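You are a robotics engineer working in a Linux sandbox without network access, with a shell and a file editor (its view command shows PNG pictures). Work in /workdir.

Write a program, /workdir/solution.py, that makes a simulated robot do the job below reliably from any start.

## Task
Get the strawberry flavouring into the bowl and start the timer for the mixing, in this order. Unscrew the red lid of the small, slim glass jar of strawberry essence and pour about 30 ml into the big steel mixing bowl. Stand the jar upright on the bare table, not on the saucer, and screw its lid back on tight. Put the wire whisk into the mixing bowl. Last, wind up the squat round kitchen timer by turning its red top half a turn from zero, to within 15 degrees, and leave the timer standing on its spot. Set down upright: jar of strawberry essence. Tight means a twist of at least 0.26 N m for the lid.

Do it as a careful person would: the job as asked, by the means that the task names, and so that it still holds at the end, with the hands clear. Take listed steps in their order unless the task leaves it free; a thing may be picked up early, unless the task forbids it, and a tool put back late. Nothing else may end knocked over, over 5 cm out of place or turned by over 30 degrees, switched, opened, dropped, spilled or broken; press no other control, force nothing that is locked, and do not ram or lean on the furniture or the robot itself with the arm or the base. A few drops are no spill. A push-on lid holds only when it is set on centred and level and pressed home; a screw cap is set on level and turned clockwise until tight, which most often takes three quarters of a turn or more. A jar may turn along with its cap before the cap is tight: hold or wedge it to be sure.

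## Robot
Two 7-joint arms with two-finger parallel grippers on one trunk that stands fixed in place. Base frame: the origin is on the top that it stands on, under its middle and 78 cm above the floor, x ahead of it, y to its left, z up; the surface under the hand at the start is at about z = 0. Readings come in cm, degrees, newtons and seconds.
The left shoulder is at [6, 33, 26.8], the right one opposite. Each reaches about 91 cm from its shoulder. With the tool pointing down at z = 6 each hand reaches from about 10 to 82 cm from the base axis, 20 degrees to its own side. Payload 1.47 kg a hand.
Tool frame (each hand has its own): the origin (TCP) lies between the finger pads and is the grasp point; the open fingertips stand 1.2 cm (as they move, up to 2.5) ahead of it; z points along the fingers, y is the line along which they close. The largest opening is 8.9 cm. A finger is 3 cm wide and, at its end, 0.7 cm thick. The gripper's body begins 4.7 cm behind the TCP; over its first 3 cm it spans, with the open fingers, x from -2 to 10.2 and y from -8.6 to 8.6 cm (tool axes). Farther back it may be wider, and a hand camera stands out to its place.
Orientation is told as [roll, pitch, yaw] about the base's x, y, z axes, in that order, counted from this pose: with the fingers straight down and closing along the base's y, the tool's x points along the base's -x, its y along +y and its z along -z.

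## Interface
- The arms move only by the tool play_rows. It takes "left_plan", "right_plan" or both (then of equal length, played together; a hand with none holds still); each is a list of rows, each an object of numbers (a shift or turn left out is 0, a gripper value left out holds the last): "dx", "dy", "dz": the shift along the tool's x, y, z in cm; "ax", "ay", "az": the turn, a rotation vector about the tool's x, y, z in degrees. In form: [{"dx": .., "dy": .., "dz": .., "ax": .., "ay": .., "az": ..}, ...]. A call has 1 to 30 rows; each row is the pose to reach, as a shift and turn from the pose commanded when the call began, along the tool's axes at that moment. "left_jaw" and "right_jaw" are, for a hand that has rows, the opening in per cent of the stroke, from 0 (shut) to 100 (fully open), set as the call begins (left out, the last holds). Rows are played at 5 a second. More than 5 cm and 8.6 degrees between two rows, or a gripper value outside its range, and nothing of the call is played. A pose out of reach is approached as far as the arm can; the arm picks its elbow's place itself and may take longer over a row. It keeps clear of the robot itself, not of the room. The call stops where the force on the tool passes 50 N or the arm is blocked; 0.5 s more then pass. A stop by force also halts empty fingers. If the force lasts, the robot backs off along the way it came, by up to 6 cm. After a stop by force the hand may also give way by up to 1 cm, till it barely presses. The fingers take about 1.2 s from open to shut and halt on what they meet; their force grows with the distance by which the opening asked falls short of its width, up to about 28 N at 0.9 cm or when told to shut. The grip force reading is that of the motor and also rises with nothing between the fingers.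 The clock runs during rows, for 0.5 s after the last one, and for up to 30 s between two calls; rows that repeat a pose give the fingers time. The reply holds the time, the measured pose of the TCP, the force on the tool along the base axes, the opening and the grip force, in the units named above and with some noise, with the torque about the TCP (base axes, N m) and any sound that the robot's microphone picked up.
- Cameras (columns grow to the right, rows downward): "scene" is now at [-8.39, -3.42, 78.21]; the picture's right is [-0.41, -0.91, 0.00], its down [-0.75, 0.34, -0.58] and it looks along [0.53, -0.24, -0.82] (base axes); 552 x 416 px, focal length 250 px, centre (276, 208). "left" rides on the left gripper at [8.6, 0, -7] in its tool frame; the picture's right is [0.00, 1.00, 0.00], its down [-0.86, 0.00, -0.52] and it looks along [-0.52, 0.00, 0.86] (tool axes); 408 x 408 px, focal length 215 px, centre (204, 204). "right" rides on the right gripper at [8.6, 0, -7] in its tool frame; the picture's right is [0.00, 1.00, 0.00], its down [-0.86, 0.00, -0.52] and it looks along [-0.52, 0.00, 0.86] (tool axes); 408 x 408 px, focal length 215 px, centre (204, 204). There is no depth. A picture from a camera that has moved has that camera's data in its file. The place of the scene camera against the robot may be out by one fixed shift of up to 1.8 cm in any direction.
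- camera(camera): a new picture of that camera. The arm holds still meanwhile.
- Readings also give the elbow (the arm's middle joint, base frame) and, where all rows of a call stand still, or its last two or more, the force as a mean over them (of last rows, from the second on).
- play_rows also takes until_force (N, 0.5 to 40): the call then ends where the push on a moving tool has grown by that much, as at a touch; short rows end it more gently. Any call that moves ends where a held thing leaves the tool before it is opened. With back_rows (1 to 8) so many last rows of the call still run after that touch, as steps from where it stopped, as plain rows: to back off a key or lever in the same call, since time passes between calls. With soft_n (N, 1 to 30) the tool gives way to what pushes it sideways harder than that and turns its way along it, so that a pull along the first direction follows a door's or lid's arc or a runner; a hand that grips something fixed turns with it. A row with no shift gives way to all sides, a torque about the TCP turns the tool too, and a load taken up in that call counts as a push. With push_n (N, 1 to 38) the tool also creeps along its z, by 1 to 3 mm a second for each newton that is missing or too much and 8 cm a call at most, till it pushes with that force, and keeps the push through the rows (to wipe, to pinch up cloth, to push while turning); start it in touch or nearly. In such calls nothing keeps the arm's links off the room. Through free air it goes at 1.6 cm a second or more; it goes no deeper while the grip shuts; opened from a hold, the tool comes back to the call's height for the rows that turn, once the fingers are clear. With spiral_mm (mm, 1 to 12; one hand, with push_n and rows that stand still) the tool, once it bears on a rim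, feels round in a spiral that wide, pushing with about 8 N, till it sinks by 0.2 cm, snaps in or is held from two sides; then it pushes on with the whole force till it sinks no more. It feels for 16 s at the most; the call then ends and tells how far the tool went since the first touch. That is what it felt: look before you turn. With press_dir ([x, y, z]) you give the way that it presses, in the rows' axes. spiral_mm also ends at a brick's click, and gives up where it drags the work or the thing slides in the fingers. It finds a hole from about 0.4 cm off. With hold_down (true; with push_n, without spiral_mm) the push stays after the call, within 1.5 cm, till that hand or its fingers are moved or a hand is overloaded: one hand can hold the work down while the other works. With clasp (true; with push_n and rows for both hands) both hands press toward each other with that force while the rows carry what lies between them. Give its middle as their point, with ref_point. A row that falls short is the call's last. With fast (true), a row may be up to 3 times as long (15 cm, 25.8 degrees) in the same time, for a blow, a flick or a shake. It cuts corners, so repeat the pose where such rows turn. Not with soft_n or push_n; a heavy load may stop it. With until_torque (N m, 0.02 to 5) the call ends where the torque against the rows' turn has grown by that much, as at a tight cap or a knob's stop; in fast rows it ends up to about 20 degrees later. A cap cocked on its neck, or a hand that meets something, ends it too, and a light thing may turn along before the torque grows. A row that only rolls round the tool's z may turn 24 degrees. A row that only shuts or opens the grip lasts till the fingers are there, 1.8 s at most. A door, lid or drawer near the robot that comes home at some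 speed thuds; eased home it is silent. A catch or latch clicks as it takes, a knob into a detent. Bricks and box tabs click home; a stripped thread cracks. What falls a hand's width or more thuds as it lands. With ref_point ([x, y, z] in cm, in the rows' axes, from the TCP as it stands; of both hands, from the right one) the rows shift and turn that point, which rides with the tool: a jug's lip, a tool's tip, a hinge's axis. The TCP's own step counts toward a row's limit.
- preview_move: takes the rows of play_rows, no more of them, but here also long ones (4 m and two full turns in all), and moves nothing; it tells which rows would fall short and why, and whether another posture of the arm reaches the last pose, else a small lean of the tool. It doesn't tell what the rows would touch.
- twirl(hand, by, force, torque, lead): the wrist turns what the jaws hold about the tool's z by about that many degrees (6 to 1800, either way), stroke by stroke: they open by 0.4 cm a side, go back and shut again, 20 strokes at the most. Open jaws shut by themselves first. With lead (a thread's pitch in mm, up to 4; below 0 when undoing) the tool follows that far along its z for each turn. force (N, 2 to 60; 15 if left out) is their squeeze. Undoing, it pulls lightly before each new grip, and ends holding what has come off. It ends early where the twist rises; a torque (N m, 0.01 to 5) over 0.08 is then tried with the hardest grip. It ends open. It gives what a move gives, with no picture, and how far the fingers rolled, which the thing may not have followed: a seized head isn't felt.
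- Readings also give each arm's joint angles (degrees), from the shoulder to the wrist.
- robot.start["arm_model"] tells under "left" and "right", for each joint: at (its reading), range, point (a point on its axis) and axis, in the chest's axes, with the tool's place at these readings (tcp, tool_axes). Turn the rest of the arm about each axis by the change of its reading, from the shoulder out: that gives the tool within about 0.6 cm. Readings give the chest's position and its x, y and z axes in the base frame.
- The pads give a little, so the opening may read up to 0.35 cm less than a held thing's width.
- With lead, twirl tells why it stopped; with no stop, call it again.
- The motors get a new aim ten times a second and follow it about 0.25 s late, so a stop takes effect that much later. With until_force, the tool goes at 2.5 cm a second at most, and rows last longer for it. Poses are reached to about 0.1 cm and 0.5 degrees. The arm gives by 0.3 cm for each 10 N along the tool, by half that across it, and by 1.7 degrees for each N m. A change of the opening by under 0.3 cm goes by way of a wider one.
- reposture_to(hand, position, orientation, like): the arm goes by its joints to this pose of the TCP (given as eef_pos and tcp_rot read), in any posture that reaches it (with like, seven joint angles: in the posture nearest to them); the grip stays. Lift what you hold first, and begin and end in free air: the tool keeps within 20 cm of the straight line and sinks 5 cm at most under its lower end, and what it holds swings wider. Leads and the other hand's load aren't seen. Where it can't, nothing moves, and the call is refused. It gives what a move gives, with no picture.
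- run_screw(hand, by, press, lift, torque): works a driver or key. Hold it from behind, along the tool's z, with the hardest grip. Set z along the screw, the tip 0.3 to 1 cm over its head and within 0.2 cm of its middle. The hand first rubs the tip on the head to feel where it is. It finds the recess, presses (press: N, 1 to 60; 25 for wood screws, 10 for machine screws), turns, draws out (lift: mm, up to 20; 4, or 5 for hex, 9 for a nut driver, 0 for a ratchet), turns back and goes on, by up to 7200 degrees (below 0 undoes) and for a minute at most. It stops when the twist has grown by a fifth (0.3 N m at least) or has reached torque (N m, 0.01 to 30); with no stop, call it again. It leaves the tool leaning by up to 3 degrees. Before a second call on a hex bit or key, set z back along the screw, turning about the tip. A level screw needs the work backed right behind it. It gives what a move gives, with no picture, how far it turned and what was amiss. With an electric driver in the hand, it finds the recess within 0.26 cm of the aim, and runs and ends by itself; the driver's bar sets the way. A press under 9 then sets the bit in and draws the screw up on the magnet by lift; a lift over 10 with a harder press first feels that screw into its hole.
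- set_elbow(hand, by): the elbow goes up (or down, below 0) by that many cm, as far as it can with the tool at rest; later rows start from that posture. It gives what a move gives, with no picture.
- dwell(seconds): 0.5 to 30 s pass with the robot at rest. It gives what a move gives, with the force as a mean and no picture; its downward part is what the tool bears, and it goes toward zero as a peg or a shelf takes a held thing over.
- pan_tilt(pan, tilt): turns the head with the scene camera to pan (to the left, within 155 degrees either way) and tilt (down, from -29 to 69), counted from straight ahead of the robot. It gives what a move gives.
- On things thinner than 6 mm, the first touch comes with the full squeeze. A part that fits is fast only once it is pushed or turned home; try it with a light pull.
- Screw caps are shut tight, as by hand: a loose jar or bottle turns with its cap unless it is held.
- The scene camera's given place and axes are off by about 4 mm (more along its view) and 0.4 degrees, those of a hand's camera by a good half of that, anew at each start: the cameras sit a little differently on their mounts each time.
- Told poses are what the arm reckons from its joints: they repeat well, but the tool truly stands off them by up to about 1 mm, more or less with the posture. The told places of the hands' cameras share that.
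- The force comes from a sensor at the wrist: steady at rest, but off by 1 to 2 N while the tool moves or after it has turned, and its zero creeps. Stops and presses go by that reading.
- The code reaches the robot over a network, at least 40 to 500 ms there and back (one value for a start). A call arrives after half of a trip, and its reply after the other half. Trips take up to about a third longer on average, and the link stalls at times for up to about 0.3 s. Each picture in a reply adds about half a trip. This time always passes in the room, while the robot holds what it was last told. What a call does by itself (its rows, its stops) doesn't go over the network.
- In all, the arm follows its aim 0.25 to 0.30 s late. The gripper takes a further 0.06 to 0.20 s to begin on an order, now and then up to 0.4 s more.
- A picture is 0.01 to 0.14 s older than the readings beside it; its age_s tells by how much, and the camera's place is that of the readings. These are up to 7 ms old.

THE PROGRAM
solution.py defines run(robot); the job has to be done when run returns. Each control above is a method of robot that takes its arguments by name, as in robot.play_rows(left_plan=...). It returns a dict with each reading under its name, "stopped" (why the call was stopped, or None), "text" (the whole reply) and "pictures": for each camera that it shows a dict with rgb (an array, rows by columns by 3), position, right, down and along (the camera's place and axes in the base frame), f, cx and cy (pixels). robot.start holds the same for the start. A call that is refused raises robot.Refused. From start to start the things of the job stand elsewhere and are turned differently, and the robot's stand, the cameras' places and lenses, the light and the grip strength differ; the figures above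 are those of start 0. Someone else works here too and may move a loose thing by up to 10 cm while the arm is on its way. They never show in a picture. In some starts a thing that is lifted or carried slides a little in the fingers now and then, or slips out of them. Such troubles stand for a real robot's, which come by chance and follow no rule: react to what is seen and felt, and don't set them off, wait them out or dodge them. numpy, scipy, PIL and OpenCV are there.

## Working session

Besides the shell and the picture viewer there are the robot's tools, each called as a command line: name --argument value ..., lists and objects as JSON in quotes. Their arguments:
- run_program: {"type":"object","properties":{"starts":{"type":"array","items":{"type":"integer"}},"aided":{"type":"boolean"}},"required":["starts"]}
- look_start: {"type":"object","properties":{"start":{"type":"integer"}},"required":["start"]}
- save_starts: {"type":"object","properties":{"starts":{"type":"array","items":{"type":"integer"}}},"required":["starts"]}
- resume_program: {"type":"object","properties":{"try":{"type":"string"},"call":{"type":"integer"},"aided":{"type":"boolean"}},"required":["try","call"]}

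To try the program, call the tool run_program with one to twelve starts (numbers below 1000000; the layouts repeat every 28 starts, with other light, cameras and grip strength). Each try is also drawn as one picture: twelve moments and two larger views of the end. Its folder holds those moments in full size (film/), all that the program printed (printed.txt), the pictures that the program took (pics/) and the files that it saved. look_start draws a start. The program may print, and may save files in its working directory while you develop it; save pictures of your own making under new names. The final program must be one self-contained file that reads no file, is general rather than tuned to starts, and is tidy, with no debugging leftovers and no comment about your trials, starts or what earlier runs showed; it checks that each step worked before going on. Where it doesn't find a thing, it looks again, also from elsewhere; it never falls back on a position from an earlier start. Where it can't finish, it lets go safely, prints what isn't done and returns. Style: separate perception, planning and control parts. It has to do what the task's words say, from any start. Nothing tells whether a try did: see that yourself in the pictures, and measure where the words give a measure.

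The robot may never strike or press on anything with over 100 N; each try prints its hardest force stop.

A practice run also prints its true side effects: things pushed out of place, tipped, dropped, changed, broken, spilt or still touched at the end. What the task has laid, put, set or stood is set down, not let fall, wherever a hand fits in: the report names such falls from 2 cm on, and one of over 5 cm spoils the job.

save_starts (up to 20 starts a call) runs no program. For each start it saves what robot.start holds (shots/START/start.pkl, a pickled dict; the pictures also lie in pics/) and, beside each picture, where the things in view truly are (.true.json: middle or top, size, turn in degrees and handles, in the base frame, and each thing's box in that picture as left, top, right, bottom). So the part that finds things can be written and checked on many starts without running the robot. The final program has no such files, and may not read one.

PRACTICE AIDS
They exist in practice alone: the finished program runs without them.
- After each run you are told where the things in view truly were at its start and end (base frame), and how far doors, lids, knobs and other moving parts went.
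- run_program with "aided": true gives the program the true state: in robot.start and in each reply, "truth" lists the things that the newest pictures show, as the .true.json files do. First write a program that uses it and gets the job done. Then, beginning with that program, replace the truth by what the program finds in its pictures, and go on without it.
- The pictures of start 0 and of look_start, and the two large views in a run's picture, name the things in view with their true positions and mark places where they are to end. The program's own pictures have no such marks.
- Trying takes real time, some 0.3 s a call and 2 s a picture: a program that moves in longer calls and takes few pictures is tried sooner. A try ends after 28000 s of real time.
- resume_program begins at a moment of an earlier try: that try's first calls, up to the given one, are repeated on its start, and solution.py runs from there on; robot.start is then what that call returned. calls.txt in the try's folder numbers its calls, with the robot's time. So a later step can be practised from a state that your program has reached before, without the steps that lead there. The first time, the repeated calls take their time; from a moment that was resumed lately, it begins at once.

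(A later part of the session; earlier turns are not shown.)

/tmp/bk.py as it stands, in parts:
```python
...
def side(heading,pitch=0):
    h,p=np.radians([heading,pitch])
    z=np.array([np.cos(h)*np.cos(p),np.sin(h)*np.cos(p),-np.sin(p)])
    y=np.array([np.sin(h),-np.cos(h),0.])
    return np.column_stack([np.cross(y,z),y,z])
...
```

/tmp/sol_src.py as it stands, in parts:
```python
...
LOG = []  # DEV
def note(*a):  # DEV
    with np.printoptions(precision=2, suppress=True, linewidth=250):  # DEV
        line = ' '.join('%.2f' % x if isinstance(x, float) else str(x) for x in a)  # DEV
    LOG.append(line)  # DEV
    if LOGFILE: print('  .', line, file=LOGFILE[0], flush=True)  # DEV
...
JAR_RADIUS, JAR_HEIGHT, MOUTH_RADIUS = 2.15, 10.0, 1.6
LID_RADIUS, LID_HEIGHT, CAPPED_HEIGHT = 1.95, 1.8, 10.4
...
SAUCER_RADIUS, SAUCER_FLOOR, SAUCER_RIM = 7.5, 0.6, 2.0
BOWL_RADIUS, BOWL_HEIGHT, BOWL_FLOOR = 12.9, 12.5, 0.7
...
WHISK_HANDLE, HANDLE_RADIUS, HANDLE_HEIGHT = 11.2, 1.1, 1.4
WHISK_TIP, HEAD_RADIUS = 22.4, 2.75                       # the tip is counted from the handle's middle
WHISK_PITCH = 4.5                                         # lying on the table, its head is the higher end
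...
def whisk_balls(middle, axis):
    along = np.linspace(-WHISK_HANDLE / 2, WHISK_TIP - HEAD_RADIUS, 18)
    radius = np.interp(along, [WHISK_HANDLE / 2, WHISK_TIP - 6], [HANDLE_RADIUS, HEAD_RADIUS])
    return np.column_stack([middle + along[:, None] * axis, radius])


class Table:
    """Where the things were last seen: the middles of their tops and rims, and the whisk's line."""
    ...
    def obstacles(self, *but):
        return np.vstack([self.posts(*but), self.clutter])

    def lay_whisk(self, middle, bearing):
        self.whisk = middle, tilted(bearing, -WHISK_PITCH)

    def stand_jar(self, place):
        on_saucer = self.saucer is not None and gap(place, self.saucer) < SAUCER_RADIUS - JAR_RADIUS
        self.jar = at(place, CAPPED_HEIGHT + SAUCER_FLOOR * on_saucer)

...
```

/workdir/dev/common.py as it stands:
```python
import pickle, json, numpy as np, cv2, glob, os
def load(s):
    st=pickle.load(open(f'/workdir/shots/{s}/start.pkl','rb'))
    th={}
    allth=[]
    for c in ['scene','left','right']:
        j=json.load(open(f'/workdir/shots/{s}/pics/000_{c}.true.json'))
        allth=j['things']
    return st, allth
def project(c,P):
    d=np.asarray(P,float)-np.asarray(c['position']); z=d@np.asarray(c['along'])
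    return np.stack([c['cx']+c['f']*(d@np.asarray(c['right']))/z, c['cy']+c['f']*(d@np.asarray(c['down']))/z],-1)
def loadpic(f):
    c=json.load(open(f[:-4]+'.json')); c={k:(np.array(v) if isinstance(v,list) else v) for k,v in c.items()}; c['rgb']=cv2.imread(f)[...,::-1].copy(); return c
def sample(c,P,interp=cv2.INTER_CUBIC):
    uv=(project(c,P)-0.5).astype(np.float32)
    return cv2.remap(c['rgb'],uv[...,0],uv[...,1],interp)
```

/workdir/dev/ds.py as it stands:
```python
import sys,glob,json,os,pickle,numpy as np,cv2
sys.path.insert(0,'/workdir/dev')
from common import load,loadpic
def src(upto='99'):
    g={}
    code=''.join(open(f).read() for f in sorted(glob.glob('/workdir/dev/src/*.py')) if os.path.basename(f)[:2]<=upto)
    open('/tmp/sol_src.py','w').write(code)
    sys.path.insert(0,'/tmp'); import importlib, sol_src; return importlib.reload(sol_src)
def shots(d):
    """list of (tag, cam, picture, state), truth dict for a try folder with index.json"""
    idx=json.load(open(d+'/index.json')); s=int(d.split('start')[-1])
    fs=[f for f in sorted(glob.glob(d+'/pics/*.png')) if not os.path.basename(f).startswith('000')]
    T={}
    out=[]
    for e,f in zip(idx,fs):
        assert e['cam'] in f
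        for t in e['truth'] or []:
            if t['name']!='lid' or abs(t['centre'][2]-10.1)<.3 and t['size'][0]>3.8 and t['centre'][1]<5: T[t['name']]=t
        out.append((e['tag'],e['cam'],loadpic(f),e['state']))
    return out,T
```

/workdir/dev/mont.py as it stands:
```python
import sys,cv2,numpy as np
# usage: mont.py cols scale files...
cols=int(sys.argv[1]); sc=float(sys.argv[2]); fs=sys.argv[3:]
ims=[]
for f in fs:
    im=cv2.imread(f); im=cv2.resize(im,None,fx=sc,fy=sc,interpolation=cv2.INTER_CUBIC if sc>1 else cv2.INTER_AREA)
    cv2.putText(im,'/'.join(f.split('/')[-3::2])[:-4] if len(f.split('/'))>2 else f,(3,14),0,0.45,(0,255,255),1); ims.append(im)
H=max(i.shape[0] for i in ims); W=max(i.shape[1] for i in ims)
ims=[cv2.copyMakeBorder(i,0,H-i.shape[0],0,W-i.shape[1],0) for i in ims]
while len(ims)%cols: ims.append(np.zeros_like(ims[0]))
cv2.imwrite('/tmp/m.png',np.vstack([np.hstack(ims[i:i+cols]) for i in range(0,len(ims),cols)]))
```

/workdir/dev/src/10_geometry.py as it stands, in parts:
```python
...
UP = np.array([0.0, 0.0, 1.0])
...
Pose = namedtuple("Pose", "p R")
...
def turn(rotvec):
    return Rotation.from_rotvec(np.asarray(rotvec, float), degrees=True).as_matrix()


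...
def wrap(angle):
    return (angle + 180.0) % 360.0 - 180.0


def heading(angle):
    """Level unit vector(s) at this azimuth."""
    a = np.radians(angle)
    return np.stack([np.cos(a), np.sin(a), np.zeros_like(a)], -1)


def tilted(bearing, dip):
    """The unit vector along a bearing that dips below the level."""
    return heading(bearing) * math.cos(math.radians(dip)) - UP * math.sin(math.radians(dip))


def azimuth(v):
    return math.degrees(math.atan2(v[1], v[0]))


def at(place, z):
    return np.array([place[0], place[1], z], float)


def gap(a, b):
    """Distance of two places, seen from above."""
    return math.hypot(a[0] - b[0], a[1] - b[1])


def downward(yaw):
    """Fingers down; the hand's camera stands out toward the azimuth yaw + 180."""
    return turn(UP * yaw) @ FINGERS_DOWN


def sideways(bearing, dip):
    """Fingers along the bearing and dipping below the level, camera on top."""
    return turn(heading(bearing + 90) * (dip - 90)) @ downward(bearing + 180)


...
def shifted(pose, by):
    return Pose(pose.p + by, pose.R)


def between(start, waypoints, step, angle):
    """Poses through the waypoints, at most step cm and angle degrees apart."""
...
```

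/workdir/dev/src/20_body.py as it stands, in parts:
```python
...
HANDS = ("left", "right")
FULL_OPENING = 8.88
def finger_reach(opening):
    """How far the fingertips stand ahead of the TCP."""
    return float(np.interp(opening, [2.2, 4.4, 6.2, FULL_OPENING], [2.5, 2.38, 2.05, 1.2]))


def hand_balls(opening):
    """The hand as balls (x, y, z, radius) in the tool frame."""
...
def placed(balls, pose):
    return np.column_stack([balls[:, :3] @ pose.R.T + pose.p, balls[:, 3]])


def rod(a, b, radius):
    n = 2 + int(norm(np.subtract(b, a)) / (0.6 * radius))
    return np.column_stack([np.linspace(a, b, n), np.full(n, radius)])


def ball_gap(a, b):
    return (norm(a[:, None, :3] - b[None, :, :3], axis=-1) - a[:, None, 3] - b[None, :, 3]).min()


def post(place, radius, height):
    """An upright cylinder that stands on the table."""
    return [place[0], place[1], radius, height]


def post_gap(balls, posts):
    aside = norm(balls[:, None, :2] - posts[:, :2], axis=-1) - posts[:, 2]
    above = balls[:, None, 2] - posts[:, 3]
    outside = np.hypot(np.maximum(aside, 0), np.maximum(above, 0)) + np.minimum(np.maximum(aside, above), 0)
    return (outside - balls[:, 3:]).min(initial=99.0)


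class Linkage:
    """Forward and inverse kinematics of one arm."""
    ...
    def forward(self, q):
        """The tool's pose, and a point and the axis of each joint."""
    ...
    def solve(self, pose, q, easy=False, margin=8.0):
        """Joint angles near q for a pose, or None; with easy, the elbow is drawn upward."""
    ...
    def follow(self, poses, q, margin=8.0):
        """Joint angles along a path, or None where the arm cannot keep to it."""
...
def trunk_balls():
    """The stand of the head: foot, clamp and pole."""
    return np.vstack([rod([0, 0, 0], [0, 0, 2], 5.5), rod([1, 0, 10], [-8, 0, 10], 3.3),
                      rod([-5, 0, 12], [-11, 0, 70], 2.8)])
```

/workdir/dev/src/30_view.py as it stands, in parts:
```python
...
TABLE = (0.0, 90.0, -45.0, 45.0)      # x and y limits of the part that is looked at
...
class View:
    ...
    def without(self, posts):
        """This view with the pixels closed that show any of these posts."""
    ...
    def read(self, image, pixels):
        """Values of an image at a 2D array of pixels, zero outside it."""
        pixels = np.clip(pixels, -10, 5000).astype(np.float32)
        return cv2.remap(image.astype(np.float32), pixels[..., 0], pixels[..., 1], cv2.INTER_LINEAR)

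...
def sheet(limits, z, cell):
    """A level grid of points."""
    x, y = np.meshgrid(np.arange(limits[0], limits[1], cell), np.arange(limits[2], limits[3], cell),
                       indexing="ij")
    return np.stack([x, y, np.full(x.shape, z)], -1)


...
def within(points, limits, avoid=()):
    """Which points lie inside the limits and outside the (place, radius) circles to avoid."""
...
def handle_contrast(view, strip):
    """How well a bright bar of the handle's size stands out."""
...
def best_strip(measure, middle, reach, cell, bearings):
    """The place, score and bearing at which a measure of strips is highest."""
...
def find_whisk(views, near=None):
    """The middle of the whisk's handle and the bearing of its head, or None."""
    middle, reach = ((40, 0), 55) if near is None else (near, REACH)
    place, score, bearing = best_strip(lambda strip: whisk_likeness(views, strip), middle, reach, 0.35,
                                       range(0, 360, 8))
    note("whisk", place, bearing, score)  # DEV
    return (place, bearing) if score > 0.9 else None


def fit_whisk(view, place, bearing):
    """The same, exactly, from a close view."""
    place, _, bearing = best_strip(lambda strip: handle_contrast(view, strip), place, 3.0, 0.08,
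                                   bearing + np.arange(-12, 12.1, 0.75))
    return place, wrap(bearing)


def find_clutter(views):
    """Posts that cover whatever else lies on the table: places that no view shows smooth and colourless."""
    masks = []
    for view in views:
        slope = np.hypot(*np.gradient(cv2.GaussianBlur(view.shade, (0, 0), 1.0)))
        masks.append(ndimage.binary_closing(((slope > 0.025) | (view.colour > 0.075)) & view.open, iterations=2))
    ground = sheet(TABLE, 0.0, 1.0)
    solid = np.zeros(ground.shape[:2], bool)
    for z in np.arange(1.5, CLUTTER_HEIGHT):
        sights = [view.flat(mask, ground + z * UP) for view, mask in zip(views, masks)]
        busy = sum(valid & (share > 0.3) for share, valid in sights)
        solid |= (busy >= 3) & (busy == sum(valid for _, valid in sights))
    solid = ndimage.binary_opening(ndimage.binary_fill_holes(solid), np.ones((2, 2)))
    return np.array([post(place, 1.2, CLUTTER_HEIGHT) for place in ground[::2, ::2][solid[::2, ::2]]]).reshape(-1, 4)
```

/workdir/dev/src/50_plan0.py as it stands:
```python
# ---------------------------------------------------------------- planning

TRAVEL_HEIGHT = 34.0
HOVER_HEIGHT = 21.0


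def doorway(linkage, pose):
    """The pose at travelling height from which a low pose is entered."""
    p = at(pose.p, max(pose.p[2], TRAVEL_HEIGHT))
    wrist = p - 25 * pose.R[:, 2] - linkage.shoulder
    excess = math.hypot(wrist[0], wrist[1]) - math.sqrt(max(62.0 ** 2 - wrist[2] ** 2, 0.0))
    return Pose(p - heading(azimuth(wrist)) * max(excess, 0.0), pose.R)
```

View /tmp/m.png

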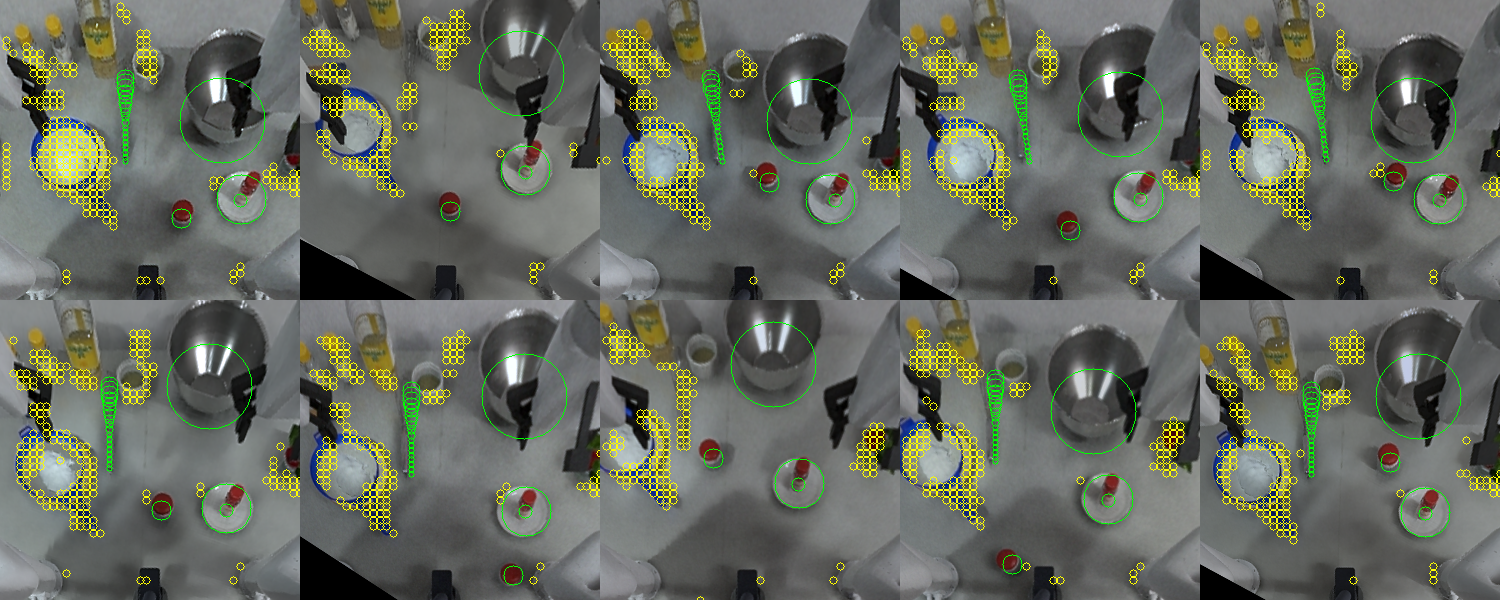

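```bash
cd /workdir; python - <<'E'
s=open('dev/src/30_view.py').read()
i=s.index('    note("whisk"'); j=s.index('def find_clutter')
s=s[:i]+'''    note("whisk", place, bearing, score)  # DEV
    if score < 0.9:
        return None
    place, _, bearing = best_strip(lambda strip: sum(handle_contrast(view, strip) for view in views),
                                   place, 3.0, 0.1, bearing + np.arange(-12, 12.1, 1.0))
    return place, wrap(bearing)


'''+s[j:]
s=s.replace('def find_clutter(views):','def find_clutter(views, known):')
s=s.replace('''    masks = []
    for view in views:
''','''    views, masks = [view.without(known) for view in views], []
    for view in views:
''')
s=s.replace('''    solid = ndimage.binary_opening(''','''    solid &= within(ground, TABLE, [(place, place[2] + 3.5) for place in known])
    solid = ndimage.binary_opening(''')
open('dev/src/30_view.py','w').write(s)
E
rm dev/src/50_plan0.py; cat > dev/src/50_plan.py <<'E'

# ---------------------------------------------------------------- planning

TRAVEL_HEIGHT, HOVER_HEIGHT = 34.0, 21.0
LID_OPENING, TIMER_OPENING, JAR_OPENING, WHISK_OPENING = 5.2, 7.6, 7.2, 5.0
LID_GRIP, TIMER_GRIP = 0.9, 0.1             # the TCP's height over the top that it grips
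HOLD_HEIGHT, HOLD_DIP, HOLD_DEPTH, HOLD_BACK = 5.0, 12.0, 0.8, 3.0
POUR_TILT, POUR_HEIGHT = 84.5, 18.5         # at this tilt the slim jar gives off 30 ml and stops by itself
CARRY_HEIGHT, WHISK_SLOPE = 24.0, 33.0

Roll = namedtuple("Roll", "first last posture")         # yaws of a hand that points down; first to last is clockwise
Hold = namedtuple("Hold", "spot bearing posture")
WhiskPlan = namedtuple("WhiskPlan", "hand dip posture bearing")


def doorway(linkage, pose):
    """The pose at travelling height from which a low pose is entered."""
    p = at(pose.p, max(pose.p[2], TRAVEL_HEIGHT))
    wrist = p - 25 * pose.R[:, 2] - linkage.shoulder
    excess = math.hypot(wrist[0], wrist[1]) - math.sqrt(max(62.0 ** 2 - wrist[2] ** 2, 0.0))
    return Pose(p - heading(azimuth(wrist)) * max(excess, 0.0), pose.R)


def parking(linkage):
    """Where an idle hand waits: out to its own side."""
    bearing = math.copysign(72, linkage.shoulder[1])
    return Pose(at(linkage.shoulder, TRAVEL_HEIGHT + 2) + 27 * heading(bearing), downward(1.7 * bearing))


def parked_balls(linkage):
    return linkage.balls(linkage.postures(parking(linkage))[0], FULL_OPENING)


def room(balls, posts, bodies):
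    """The smallest gap from balls to the posts and to other balls."""
    return min(post_gap(balls, posts), ball_gap(balls, bodies))


def plan_roll(linkage, point, opening, posts, bodies, spans, need=1.0):
    """The first of the spans through which a hand that points down at this point can roll freely, or None."""
    outward = azimuth(point - linkage.shoulder) + 180
    postures = linkage.postures(Pose(point, downward(outward)))
    ladder = [Pose(at(point, z), downward(outward)) for z in np.linspace(point[2], HOVER_HEIGHT, 3)]
    track = linkage.follow(ladder, postures[0]) if postures else None
    if track is None:
        return None
    sense = np.sign(linkage.forward(track[0])[2][6] @ UP)
    rolls = np.arange(linkage.low[6] + 15, linkage.high[6] - 15, 5.0)
    gaps = np.array([min(room(linkage.balls(np.r_[q[:6], roll], opening), posts, bodies) for q in track)
                     for roll in rolls])
    for span in spans:
        n = round(span / 5)
        worst = np.array([gaps[i:i + n + 1].min() for i in range(len(rolls) - n)])
        middles = rolls[:len(worst)] + span / 2
        i = np.argmax(np.minimum(worst, 3.5) - 0.002 * np.abs(middles))
        if worst[i] >= need:
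            yaw = outward + sense * (middles[i] - track[0][6])
            note("roll", point, span, yaw, float(worst[i]))  # DEV
            return Roll(yaw + span / 2, yaw - span / 2, np.r_[track[-1][:6], middles[i] + sense * span / 2])
    return None


def holding_pose(spot, bearing, back=0.0):
    """The hand round the body of a jar that stands on this spot, or drawn back from there."""
    R = sideways(bearing, HOLD_DIP)
    return Pose(at(spot, HOLD_HEIGHT) - HOLD_DEPTH * R[:, 2] - back * heading(bearing), R)


def holding_room(spot, bearing, posts):
    hand = hand_balls(JAR_OPENING)
    return min(post_gap(placed(hand, holding_pose(spot, bearing, back)), posts) for back in (0, HOLD_BACK))


def carrying_height(start, end, posts):
    """How high the jar's foot has to be on the straight way between two spots."""
    way = rod(at(start, 0), at(end, 0), JAR_RADIUS + 1.5)
    return max([1.2 + height for *_, height in (p for p in posts if post_gap(way, p[None]) < 0)], default=1.2)


def plan_hold(table, holder, turner):
    """A bare spot on which one hand can hold the jar from the side while the other works its lid from above."""
    posts, spots = table.obstacles("jar"), sheet((14, 56, -34, 16), 0.0, 1.5).reshape(-1, 3)
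    spots = spots[within(spots, TABLE, [(table.timer, 12), (table.saucer, 12), (table.bowl, BOWL_RADIUS + 6),
                                        (table.whisk[0], 13), (turner.shoulder, 24)])]
    choices = []
    for spot in spots:
        if post_gap(np.array([[*spot, JAR_RADIUS]]), posts) < 3.0:
            continue
        nearby = posts[norm(posts[:, :2] - spot[:2], axis=1) < 40 + posts[:, 2]]
        cost = 0.04 * gap(spot, table.jar) + 0.25 * carrying_height(table.jar, spot, table.posts("jar"))
        for bearing in range(-180, -99, 10):
            if 33 < gap(spot - 25 * heading(bearing), holder.shoulder) < 57:
                free = holding_room(spot, bearing, nearby)
                if free > 0.8:
                    choices.append((cost + 0.01 * abs(bearing + 145) - min(free, 3.5), spot, bearing))
    for cost, spot, bearing in sorted(choices, key=lambda choice: choice[0])[:150]:
        pose = holding_pose(spot, bearing)
        entry = shifted(holding_pose(spot, bearing, HOLD_BACK), HOVER_HEIGHT * UP)
        for posture in holder.postures(entry)[:1]:
            track = holder.follow(between(entry, [holding_pose(spot, bearing, HOLD_BACK), pose], 6, 10), posture)
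            if track is None:
                continue
            balls = holder.balls(track[-1], 2 * JAR_RADIUS)
            if room(balls, posts, trunk_balls()) > 0.8 and plan_roll(
                    turner, at(spot, CAPPED_HEIGHT + LID_GRIP), LID_OPENING, posts, np.vstack([balls, trunk_balls()]), [55]):
                note("hold", spot, bearing, float(cost), float(holding_room(spot, bearing, posts)), track[-1])  # DEV
                return Hold(spot, bearing, posture)
    return None


def pouring_poses(bowl, bearing, tilts):
    """The holding hand as it tips the jar to its left about the lip, which stays over the bowl."""
    upright = holding_pose(np.zeros(3), bearing)
    left = heading(bearing + 90)
    lip = JAR_HEIGHT * UP + MOUTH_RADIUS * left - upright.p
    poses = []
    for tilt in tilts:
        tip = turn(-tilt * heading(bearing))
        target = at(bowl, POUR_HEIGHT + max(0.0, 7 - tilt / 10)) - 2 * left
        poses.append(Pose(target - tip @ lip, tip @ upright.R))
    return poses


def plan_pour(table, linkage, start, joints, bodies):
    """The bearing of the hand for pouring: one that its joints allow, with the wrist kept on the near side."""
    choices = []
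    for bearing in range(-120, -29, 5):
        path = between(start, pouring_poses(table.bowl, bearing, (0, 35, 70, POUR_TILT + 3)), 6, 15)
        track = linkage.follow(path, joints)
        if track is not None:
            bend = min(q[5] for q in track)
            free = min(room(linkage.balls(q, 2 * JAR_RADIUS), table.obstacles("jar", "bowl"), bodies) for q in track)
            if free > 2 and bend > 20:
                choices.append((max(0, 50 - bend) + max(0, -bearing - 60) + 5 * max(0, 5 - free), bearing))
    note("pour", sorted(choices)[:3])  # DEV
    return min(choices)[1] if choices else None


def plan_rest(table, linkage, start, joints, bodies):
    """A low place where the hand with the lid can wait, clear of the other arm, or None."""
    spots = sheet((14, 46, -44, -8), 0.0, 3.0).reshape(-1, 3)
    posts = table.obstacles("jar")
    choices = []
    for spot in spots[within(spots, TABLE, [(linkage.shoulder, 24)])]:
        pose = Pose(at(spot, SAUCER_RIM + 4.0), start.R)
        hand = placed(hand_balls(2 * LID_RADIUS), pose)
        if post_gap(hand, posts) > 1.0:
            choices.append((0.1 * gap(spot, start.p) - min(ball_gap(hand, bodies), 8.0), pose))
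    for _, pose in sorted(choices, key=lambda choice: choice[0])[:30]:
        track = linkage.follow(between(start, [Pose(at(pose.p, start.p[2]), pose.R), pose], 6, 10), joints)
        if track is not None and ball_gap(linkage.balls(track[-1], 2 * LID_RADIUS), bodies) > 2.0:
            return pose
    return None


def whisk_grasp(whisk, dip):
    """The hand on the rear half of the handle, its fingertips just clear of the table."""
    middle, axis = whisk
    R, lean = sideways(azimuth(axis), dip), math.radians(90 - dip)
    height = 0.3 + finger_reach(2 * HANDLE_RADIUS) * math.cos(lean) + 1.5 * math.sin(lean)
    handle = middle - 1.6 * axis
    return Pose(handle - R[:, 2] * (height - handle[2]) / math.cos(lean), R)


def whisk_route(whisk, dip, bowl, bearing):
    """The hand's way with the whisk: off the table, over the bowl, head down, and onto the bowl's floor and rim."""
    grasp, (middle, axis) = whisk_grasp(whisk, dip), whisk
    drawn = shifted(grasp, 3 * UP - 4 * heading(azimuth(axis)))
    R = sideways(bearing, dip + WHISK_PITCH + WHISK_SLOPE)
    head = R @ grasp.R.T @ (middle + (WHISK_TIP - HEAD_RADIUS) * axis - grasp.p)
    resting = Pose(at(bowl, BOWL_FLOOR + HEAD_RADIUS) + 4.0 * heading(bearing) - head, R)
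    over = at(resting.p, CARRY_HEIGHT)
    return [drawn, Pose(at(drawn.p, CARRY_HEIGHT), drawn.R), Pose(over, sideways(bearing, dip)), Pose(over, R), resting]


def whisk_in_bowl(bowl, bearing):
    axis = tilted(bearing, WHISK_SLOPE)
    return at(bowl, BOWL_FLOOR + HEAD_RADIUS) + 4.0 * heading(bearing) - (WHISK_TIP - HEAD_RADIUS) * axis, axis


def whisk_cost(table, linkage, dip, posture, bearing, bodies):
    """How awkward it is to take the whisk to the bowl in this way, or None where it cannot be done."""
    grasp = whisk_grasp(table.whisk, dip)
    path = between(Pose(at(grasp.p, HOVER_HEIGHT), grasp.R),
                   [grasp] + whisk_route(table.whisk, dip, table.bowl, bearing), 9, 20)
    track = linkage.follow(path, posture)
    if track is None or min(q[5] for q in track) < 12:
        return None
    posts = table.posts("whisk", "bowl", "saucer")
    free = min(room(linkage.balls(q, WHISK_OPENING), posts, bodies) for q in track)
    stretch = max(norm(pose.p - 25 * pose.R[:, 2] - linkage.shoulder) for pose in path)
    handle = min(gap(ball, table.timer) for ball in whisk_balls(*whisk_in_bowl(table.bowl, bearing)))
    if free < 1.5:
        return None
    return (2 * max(0, stretch - 57) + 3 * max(0, 15 - handle) + 3 * max(0, 4 - free) + 0.1 * (90 - dip)
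            + 0.03 * abs(wrap(bearing - azimuth(table.whisk[1]))))


def plan_whisk(table, linkages):
    """Which hand takes the whisk, how steeply, and which way its head will point in the bowl; or None."""
    choices = []
    for hand, other in (HANDS, HANDS[::-1]):
        linkage, bodies = linkages[hand], np.vstack([parked_balls(linkages[other]), trunk_balls()])
        toward = azimuth(table.bowl - linkage.shoulder)
        for dip in (75, 65, 55):
            grasp = whisk_grasp(table.whisk, dip)
            for posture in linkage.postures(Pose(at(grasp.p, HOVER_HEIGHT), grasp.R))[:1]:
                for bearing in toward + np.arange(-50, 51, 25):
                    cost = whisk_cost(table, linkage, dip, posture, bearing, bodies)
                    if cost is not None:
                        choices.append((cost, WhiskPlan(hand, dip, posture, bearing)))
    note("whisk plans", len(choices), min([c[0] for c in choices] + [99.0]))  # DEV
    return min(choices, key=lambda choice: choice[0])[1] if choices else None


def plan_timer(table, linkages):
    """The hand and the roll that wind the timer in the fewest strokes, or None."""
    point, posts = table.timer + TIMER_GRIP * UP, table.posts("timer")
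    order = sorted((HANDS, HANDS[::-1]), key=lambda pair: abs(gap(point, linkages[pair[0]].shoulder) - 38))
    for span, need in ((185, 2.0), (95, 2.0), (65, 1.5), (50, 1.0), (35, 0.3)):
        for hand, other in order:
            bodies = np.vstack([parked_balls(linkages[other]), trunk_balls()])
            roll = plan_roll(linkages[hand], point, TIMER_OPENING, posts, bodies, [span], need)
            if roll and gap(point, linkages[hand].shoulder) > 23:
                return hand, roll
    return None

E
cat > dev/t_plan.py <<'E'
import sys,time; sys.path.insert(0,'/workdir/dev')
from ds import *
S=src('59'); np.set_printoptions(precision=1,suppress=True,linewidth=220)
def truth_table(s):
    st,th=load(s); T={}
    for c in ['scene','left','right']:
        for t in json.load(open(f'/workdir/shots/{s}/pics/000_{c}.true.json'))['things']:
            if t['name']!='lid': T[t['name']]=t
    tb=S.Table(); c=lambda n:np.array(T[n]['centre'])
    tb.saucer=S.at(c('jar of strawberry essence'),2); tb.stand_jar(tb.saucer); tb.bowl=S.at(c('steel mixing bowl'),12.5); tb.timer=S.at(c('dial'),5.9)
    wc=c('whisk'); tb.lay_whisk(S.at(wc-[8,.2,0],1.4),0)
    sv=wc+[-13.8,15.2,0]; tip=wc+[-33,3,0]
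    tb.clutter=np.array([S.post(sv,11.5,6)]+[S.post(p,r,6) for p,r in zip(np.linspace(sv,tip,12),np.linspace(6,2.5,12))]+[S.post(wc+[12,-7,0],5,6),S.post(tb.jar+[10,-15,0],8,6)])
    return st,tb,np.array([S.post(wc+[15.5,5.8,0],3.8,27.7)])
if __name__=='__main__':
  for s in map(int,sys.argv[1:]):
    st,tb,bottle=truth_table(s); L={h:S.Linkage(st,h) for h in S.HANDS}; t0=time.time(); S.LOG.clear()
    h=S.plan_hold(tb,L['left'],L['right']); t1=time.time()
    if h is None: print(s,'NO HOLD'); continue
    out=[s,'jar',tb.jar[:2],'tm',tb.timer[:2],'bowl',tb.bowl[:2],'S',h.spot[:2],h.bearing,'room %.1f'%S.holding_room(h.spot,h.bearing,tb.obstacles('jar')),'carry',S.carrying_height(tb.jar,h.spot,tb.posts('jar'))]
    tb.stand_jar(h.spot); pose=S.holding_pose(h.spot,h.bearing); q=L['left'].solve(pose,h.posture); lb=L['left'].balls(q,4.3)
    roll=S.plan_roll(L['right'],S.at(h.spot,11.3),5.2,tb.obstacles('jar'),np.vstack([lb,S.trunk_balls()]),[90,75,65,55]); out+=['roll %.0f %.0f'%roll[:2]]
    up=S.shifted(pose,16*S.UP); qu=L['left'].solve(up,q); b=S.plan_pour(tb,L['left'],up,qu,S.trunk_balls()); out+=['pour',b]
    if b is not None:
        tr=L['left'].follow(S.between(up,S.pouring_poses(tb.bowl,b,(0,35,70,87)),6,15),qu); bodies=np.vstack([L['left'].balls(x,4.3) for x in [q,qu]+tr[::2]])
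        out+=['bottle %.1f'%S.post_gap(bodies,bottle),tr[-1][4:].round()]
        st_=S.Pose(S.at(h.spot,15.5),S.downward(roll.first)); r=S.plan_rest(tb,L['right'],st_,L['right'].solve(st_,roll.posture),bodies); out+=['rest',r and r.p[:2]]
    t2=time.time(); w=S.plan_whisk(tb,L); t3=time.time(); out+=['whisk',w and (w.hand,w.dip,round(w.bearing)),S.LOG[-1][12:]]
    if w: tb.whisk=S.whisk_in_bowl(tb.bowl,w.bearing)
    t=S.plan_timer(tb,L); out+=['timer',t and (t[0],round(t[1].first),round(t[1].first-t[1].last)),S.LOG[-1].split()[-1],np.diff([t0,t1,t2,t3,time.time()]).round()]
    print(*out,flush=True)
E
export OMP_NUM_THREADS=1 OPENBLAS_NUM_THREADS=1; timeout 560 python dev/t_plan.py $(seq 0 27)
```

```text
0 jar [ 30.  -24.1] tm [13.1 -4. ] bowl [ 54.  -16.1] S [26. -4.] -160 room 3.7 carry 3.2 roll 395 340 pour -60 bottle 13.5 [143.  55. -80.] rest [ 29. -23.] whisk ('right', 75, -6) 24 1.67 timer ('left', 161, 65) 2.29 [2. 1. 1. 1.]
1 jar [ 30.5 -18. ] tm [ 13.2 -15.4] bowl [ 54.5 -10. ] S [23. -4.] -150 room 3.8 carry 3.2 roll 400 345 pour -60 bottle 18.3 [138.  62. -76.] rest [ 29. -23.] whisk ('right', 55, 0) 15 3.51 timer None 3.51 [1. 0. 0. 1.]
2 jar [ 32.7 -23. ] tm [29.1 -8. ] bowl [ 56.7 -15. ] S [14.  -2.5] -150 room 1.8 carry 3.2 roll 415 350 pour -60 bottle 21.9 [139.  55. -77.] rest [ 29. -23.] whisk ('right', 65, 20) 25 3.09 timer ('right', 322, 185) 3.95 [0. 1. 1. 0.]
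3 jar [ 33.3 -18. ] tm [18.1 -3.9] bowl [ 63.1 -18.3] S [32.  -2.5] -160 room 3.9 carry 3.2 roll 390 335 pour -60 bottle 12.7 [132.  47. -74.] rest [ 26. -17.] whisk ('right', 55, -11) 15 5.43 timer ('left', 158, 185) 3.83 [1. 1. 0. 0.]Traceback (most recent call last):
  File "/workdir/dev/t_plan.py", line 22, in <module>
    roll=S.plan_roll(L['right'],S.at(h.spot,11.3),5.2,tb.obstacles('jar'),np.vstack([lb,S.trunk_balls()]),[90,75,65,55]); out+=['roll %.0f %.0f'%roll[:2]]
                                                                                                                                                 ~~~~^^^^
TypeError: 'NoneType' object is not subscriptable
```

```bash
cd /workdir; export OMP_NUM_THREADS=1; cat > /tmp/d.py <<'E'
import sys; sys.path.insert(0,'/workdir/dev')
from t_plan import *
st,tb,_=truth_table(1); L={h:S.Linkage(st,h) for h in S.HANDS}
for h in L: print(h,L[h].low,L[h].high,S.parking(L[h]).p,L[h].postures(S.parking(L[h])))
for s in (1,9,19,7,23,25):
  st,tb,_=truth_table(s); p=tb.timer+[0,0,.1]
  for h,o in (S.HANDS,S.HANDS[::-1]):
    l=L[h]; ow=S.azimuth(p-l.shoulder)+180; ps=l.postures(S.Pose(p,S.downward(ow)))
    if not ps: print(s,h,'none'); continue
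    q=ps[0]; print(s,p,h,q)
    for nm,B in (('arm',S.parked_balls(L[o])),('trunk',S.trunk_balls())):
        print('   ',nm,np.array([S.ball_gap(l.balls(np.r_[q[:6],r],7.6),B) for r in range(-160,161,20)]))
E
python /tmp/d.py
```

```text
left [-175. -116. -175.   -3. -175.  -95. -175.] [175. 118. 175. 181. 175. 178. 175.] [14.3 58.7 36. ] [array([ -71.8,  -39.9,   -0.1,  129.4,   -0.1,   90.5, -129.5])]
right [-175. -116. -175.   -3. -175.  -95. -175.] [175. 118. 175. 181. 175. 178. 175.] [ 14.3 -58.7  36. ] [array([ -71.8,  -39.9,   -0.1,  129.4,   -0.1,   90.5, -129.5])]
1 [ 13.2 -15.4   6. ] left [ 81.8  18.3  -0.3 123.8   0.1  37.9  -0.1]
    arm [-0.1 -0.1 -0.1 -0.1 -0.1 -0.1 -0.1 -0.1 -0.1 -0.1 -0.1 -0.1 -0.1 -0.1 -0.1 -0.1 -0.1]
    trunk [6.5 6.5 8.2 9.4 8.9 8.4 8.9 9.4 9.4 9.4 9.4 9.4 9.4 8.9 8.3 8.9 9.4]
1 right none
9 [ 10.1 -17.2   6. ] left [ 85.6  20.5  -0.3 120.5   0.2  39.   -0.1]
    arm [-1.5 -1.5 -1.5 -1.5 -1.5 -1.5 -1.5 -1.5 -1.5 -1.5 -1.5 -1.5 -1.5 -1.5 -1.5 -1.5 -1.5]
    trunk [6.1 6.7 8.2 8.2 8.2 8.2 8.2 8.2 8.2 8.2 8.2 8.2 8.2 8.2 8.2 8.2 8.2]
9 right none
19 [  7.6 -19.2   6. ] left [ 88.6  23.4  -0.4 116.    0.2  40.6  -0.1]
    arm [-2.5 -2.5 -2.5 -2.5 -2.5 -2.5 -2.5 -2.5 -2.5 -2.5 -2.5 -2.5 -2.5 -2.5 -2.5 -2.5 -2.5]
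    trunk [6.9 7.4 7.4 7.4 7.4 7.4 7.4 7.4 7.4 7.4 7.4 7.4 7.4 7.4 7.4 7.4 7.4]
19 right none
7 [ 9.6 -7.4  6. ] left [ 84.9   5.6  -0.  142.    0.   32.4   0. ]
    arm [6.9 6.9 6.9 6.9 6.9 6.9 6.9 6.9 6.9 6.9 6.9 6.9 6.9 6.9 6.9 6.9 6.9]
    trunk [ 0.9 -0.7  0.   2.4  2.2  0.5  0.2  1.4  3.   3.8  3.8  3.8  3.8  2.2  0.5  0.1  1.4]
7 [ 9.6 -7.4  6. ] right [ 81.6 -22.1   0.5 170.8   0.4  31.3  -0.3]
    arm [20.4 20.4 20.4 20.4 20.4 20.4 20.4 20.4 20.4 20.4 20.4 20.4 20.4 20.4 20.4 20.4 20.4]
    trunk [ 0.4  0.2  1.5  3.3  0.7 -0.8  0.2  2.7  2.   0.4  0.2  1.5  3.4  4.8  5.8  4.7  3.4]
23 left none
23 [10.6 11.   6. ] right [ 84.1  11.2  -0.1 134.3   0.   34.5  -0. ]
    arm [6.6 6.6 6.6 6.6 6.6 6.6 6.6 6.3 6.6 6.6 6.6 6.6 6.6 6.6 6.6 6.6 6.6]
    trunk [2.3 1.7 3.2 5.9 4.3 3.4 3.7 5.2 6.4 7.8 8.7 7.5 6.2 4.3 3.4 3.7 5.2]
25 [11.2 -6.   6. ] left [ 82.4   3.7   0.  144.5  -0.   31.8   0. ]
    arm [8.2 8.2 8.2 8.2 8.2 8.2 8.2 8.2 8.2 8.2 8.2 8.2 8.2 8.2 8.2 8.2 8.2]
    trunk [ 2.2 -0.  -0.3  1.7  3.4  1.5  0.6  1.2  3.   4.3  5.2  5.2  4.8  3.4  1.5  0.6  1.2]
25 [11.2 -6.   6. ] right [ 78.8 -18.1   0.4 167.7   0.2  30.4  -0.2]
    arm [19.8 19.8 19.8 19.8 19.8 19.9 19.9 19.9 19.9 19.9 19.9 19.9 19.9 19.9 19.9 19.9 19.8]
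    trunk [ 0.6  1.4  3.2  1.8 -0.2 -0.1  2.   3.1  1.3  0.6  1.4  3.2  4.8  6.1  5.8  4.4  3.1]
```

```bash
cd /workdir; export OMP_NUM_THREADS=1; cat > /tmp/d.py <<'E'
import sys; sys.path.insert(0,'/workdir/dev')
from t_plan import *
st,tb,_=truth_table(1); L={h:S.Linkage(st,h) for h in S.HANDS}
B=[]
for s in (1,9,19):
  st,tb,_=truth_table(s); p=tb.timer+[0,0,.1]; l=L['left']; ow=S.azimuth(p-l.shoulder)+180
  B.append(np.vstack([l.balls(l.postures(S.Pose(S.at(p,z),S.downward(ow)))[0],7.6) for z in (6,13,21,34)]))
R=L['right']
for b in (-30,-45,-60,-75,-90):
  for d in (30,38,46):
    ps=R.postures(S.Pose(S.at(R.shoulder,36)+d*S.heading(b),S.downward(b+180)))
    print(b,d,(S.at(R.shoulder,36)+d*S.heading(b))[:2],ps[0][:4],np.array([S.ball_gap(R.balls(ps[0],8.8),x) for x in B]))
E
python /tmp/d.py; python dev/mont.py 2 1.4 shots/19/pics/000_scene.png shots/15/pics/000_scene.png
```

```text
-30 30 [ 32. -48.] [-32.1 -34.1   1.4 125.9] [-1.5 -5.1 -5.3]
-30 38 [ 38.9 -52. ] [-30.5 -18.7   0.4 114.2] [-1.5 -5.1 -5.4]
-30 46 [ 45.8 -56. ] [-30.1  -3.3   0.1  99. ] [-1.4 -5.1 -5.4]
-45 30 [ 27.2 -54.2] [-47.1 -34.1   1.4 125.9] [-1.8 -5.4 -5.7]
-45 38 [ 32.9 -59.9] [-45.5 -18.7   0.4 114.2] [-1.9 -5.1 -4.6]
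-45 46 [ 38.5 -65.5] [-45.1  -3.3   0.1  99. ] [-1.9 -4.7 -4.6]
-60 30 [ 21. -59.] [-62.1 -34.1   1.4 125.9] [-1.7 -4.3 -5.4]
-60 38 [ 25.  -65.9] [-60.5 -18.7   0.4 114.2] [-1.5 -4.4 -3.6]
-60 46 [ 29.  -72.8] [-60.1  -3.3   0.1  99. ] [-1.3 -3.5 -3.6]
-75 30 [ 13.8 -62. ] [-77.1 -34.1   1.4 125.9] [-1.8 -4.6 -7.7]
-75 38 [ 15.8 -69.7] [-75.5 -18.7   0.4 114.2] [-2.1 -4.2 -3.9]
-75 46 [ 17.9 -77.4] [-75.1  -3.3   0.1  99. ] [-0.  -1.8 -2.7]
-90 30 [  6. -63.] [-92.1 -34.1   1.4 125.9] [-4.5 -7.  -8.5]
-90 38 [  6. -71.] [-90.5 -18.7   0.4 114.2] [-1.4 -2.6 -5.2]
-90 46 [  6. -79.] [-90.1  -3.3   0.1  99. ] [ 1.6 -0.2 -2.5]
```

View /tmp/m.png

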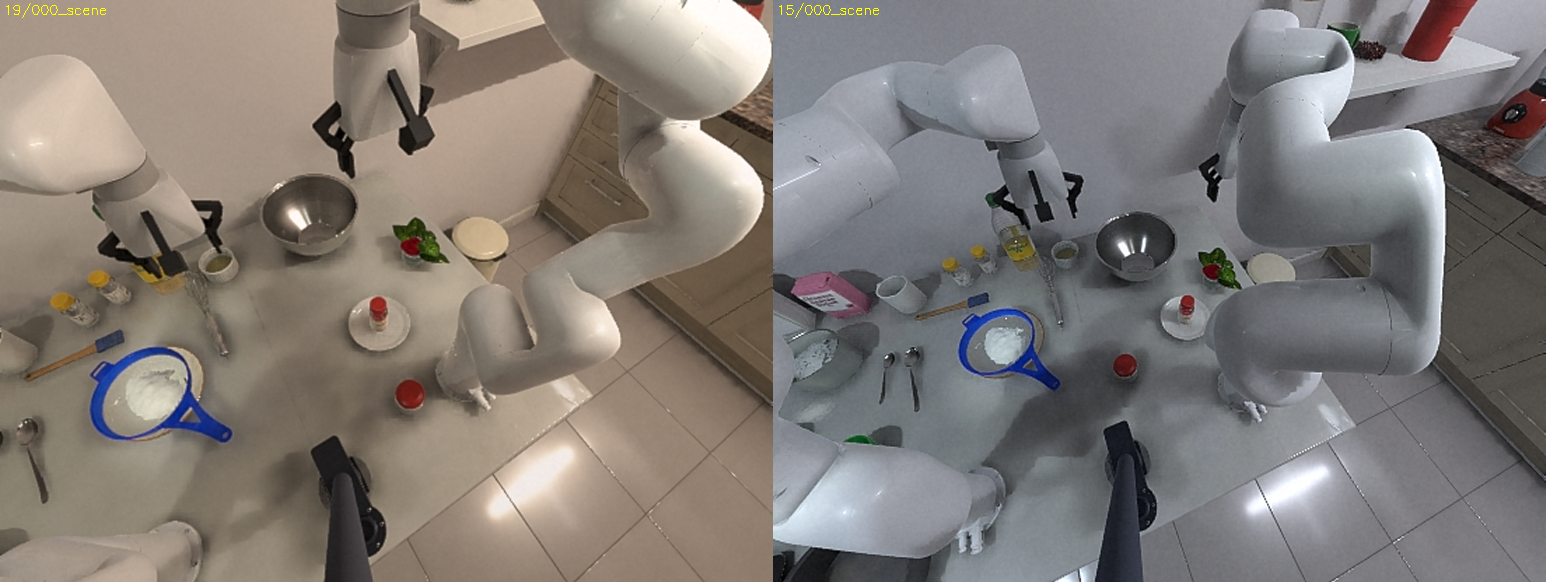

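```bash
cd /workdir; export OMP_NUM_THREADS=1; cat > /tmp/d.py <<'E'
import sys; sys.path.insert(0,'/workdir/dev')
from t_plan import *
st,tb,_=truth_table(1); L={h:S.Linkage(st,h) for h in S.HANDS}
B=[]
for s in (1,9,19):
  st,tb,_=truth_table(s); p=tb.timer+[0,0,.1]; l=L['left']; ow=S.azimuth(p-l.shoulder)+180
  B.append(np.vstack([l.balls(l.postures(S.Pose(S.at(p,z),S.downward(ow)))[0],7.6) for z in (6,13,21,34)]))
R=L['right']
for j1 in (90,120,150):
  for j2 in (-35,-15,0):
    for j3 in (-90,-120,-150):
      q=np.array([j1,j2,j3,105,0,80,0.]); t=R.forward(q)[0]; w=t.p-25*t.R[:,2]
      q2=None
      for yaw in (0,90,180,270):
        c=R.solve(S.Pose(S.at(w,w[2]-25),S.downward(yaw)),q)
        if c is not None and (q2 is None or abs(c[6])<abs(q2[6])): q2=c;y2=yaw
      if q2 is None: continue
      g=np.array([S.ball_gap(R.balls(q2,8.8),x) for x in B])
      if g.min()>0.5: print(q2.round(),R.forward(q2)[0].p,y2,R.forward(q2)[1][3],g)
E
python /tmp/d.py
```

```text
(no output)
```

```bash
cd /workdir; export OMP_NUM_THREADS=1; cat >> /tmp/d.py <<'E'
l=L['left']; q=l.postures(S.Pose(S.at(p,6),S.downward(ow)))[0]; a=l.balls(q,7.6); b=R.balls(np.array([150,0,-150,105,0,80,0.]),8.8)
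for z in (6,13,21,34):
    q=l.postures(S.Pose(S.at(p,z),S.downward(ow)))[0]; a=l.balls(q,7.6)
    for j7 in (-90,0,90,170):
        a=l.balls(np.r_[q[:6],j7],7.6)
        G=np.linalg.norm(a[:,None,:3]-b[None,:,:3],axis=-1)-a[:,None,3]-b[None,:,3]; i,j=np.unravel_index(G.argmin(),G.shape); print(z,j7,round(G.min(),1),i,a[i],b[j])
print(l.forward(q)[1],l.forward(q)[2])
E
python /tmp/d.py
```

```text
6 -90 0.4 10 [  7.8 -25.6  10.6   1.6] [  6.  -33.   11.3   5.6]
6 0 -2.0 0 [  7.9 -28.   13.5   1.8] [  6.  -33.   14.4   5.6]
6 90 0.5 20 [  7.8 -25.6  10.6   1.6] [  6.  -33.   11.3   5.6]
6 170 4.0 26 [  7.6 -19.2  28.    4.3] [  6.  -33.   26.8   5.6]
13 -90 0.4 10 [  7.8 -25.6  17.6   1.6] [  6.  -33.   17.5   5.6]
13 0 -2.1 0 [  7.9 -28.   20.5   1.8] [  6.  -33.   20.6   5.6]
13 90 0.4 20 [  7.8 -25.6  17.6   1.6] [  6.  -33.   17.5   5.6]
13 170 4.0 23 [  7.6 -19.2  26.    4.3] [  6.  -33.   26.8   5.6]
21 -90 0.5 10 [  7.8 -25.6  25.6   1.6] [  6.  -33.   26.8   5.6]
21 0 -1.8 0 [  7.9 -28.   28.5   1.8] [  6.  -33.   26.8   5.6]
21 90 0.5 20 [  7.8 -25.6  25.6   1.6] [  6.  -33.   26.8   5.6]
21 170 3.9 28 [  7.6 -19.2  46.    4.6] [  6.  -33.   46.4   5.4]
34 -90 0.7 10 [  7.8 -25.6  38.6   1.6] [  6.  -33.   40.    5.4]
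34 0 -1.7 0 [  7.9 -28.   41.5   1.8] [  6.  -33.   40.    5.4]
34 90 0.7 20 [  7.8 -25.6  38.6   1.6] [  6.  -33.   40.    5.4]
34 170 4.2 28 [  7.6 -19.2  59.    4.6] [  6.  -33.   56.1   5.4]
[[  6.   33.   26.8]
 [  6.   33.   26.8]
 [  6.1  28.5  55.7]
 [  6.3  23.3  54.9]
 [  7.4 -11.6  58.7]
 [  7.4 -11.6  58.7]
 [  7.6 -19.2  49. ]] [[ 0.   0.  -1. ]
 [ 1.   0.   0. ]
 [-0.   0.2 -1. ]
 [ 1.   0.   0. ]
 [-0.   1.   0.1]
 [ 1.   0.   0. ]
 [-0.  -0.   1. ]]
```

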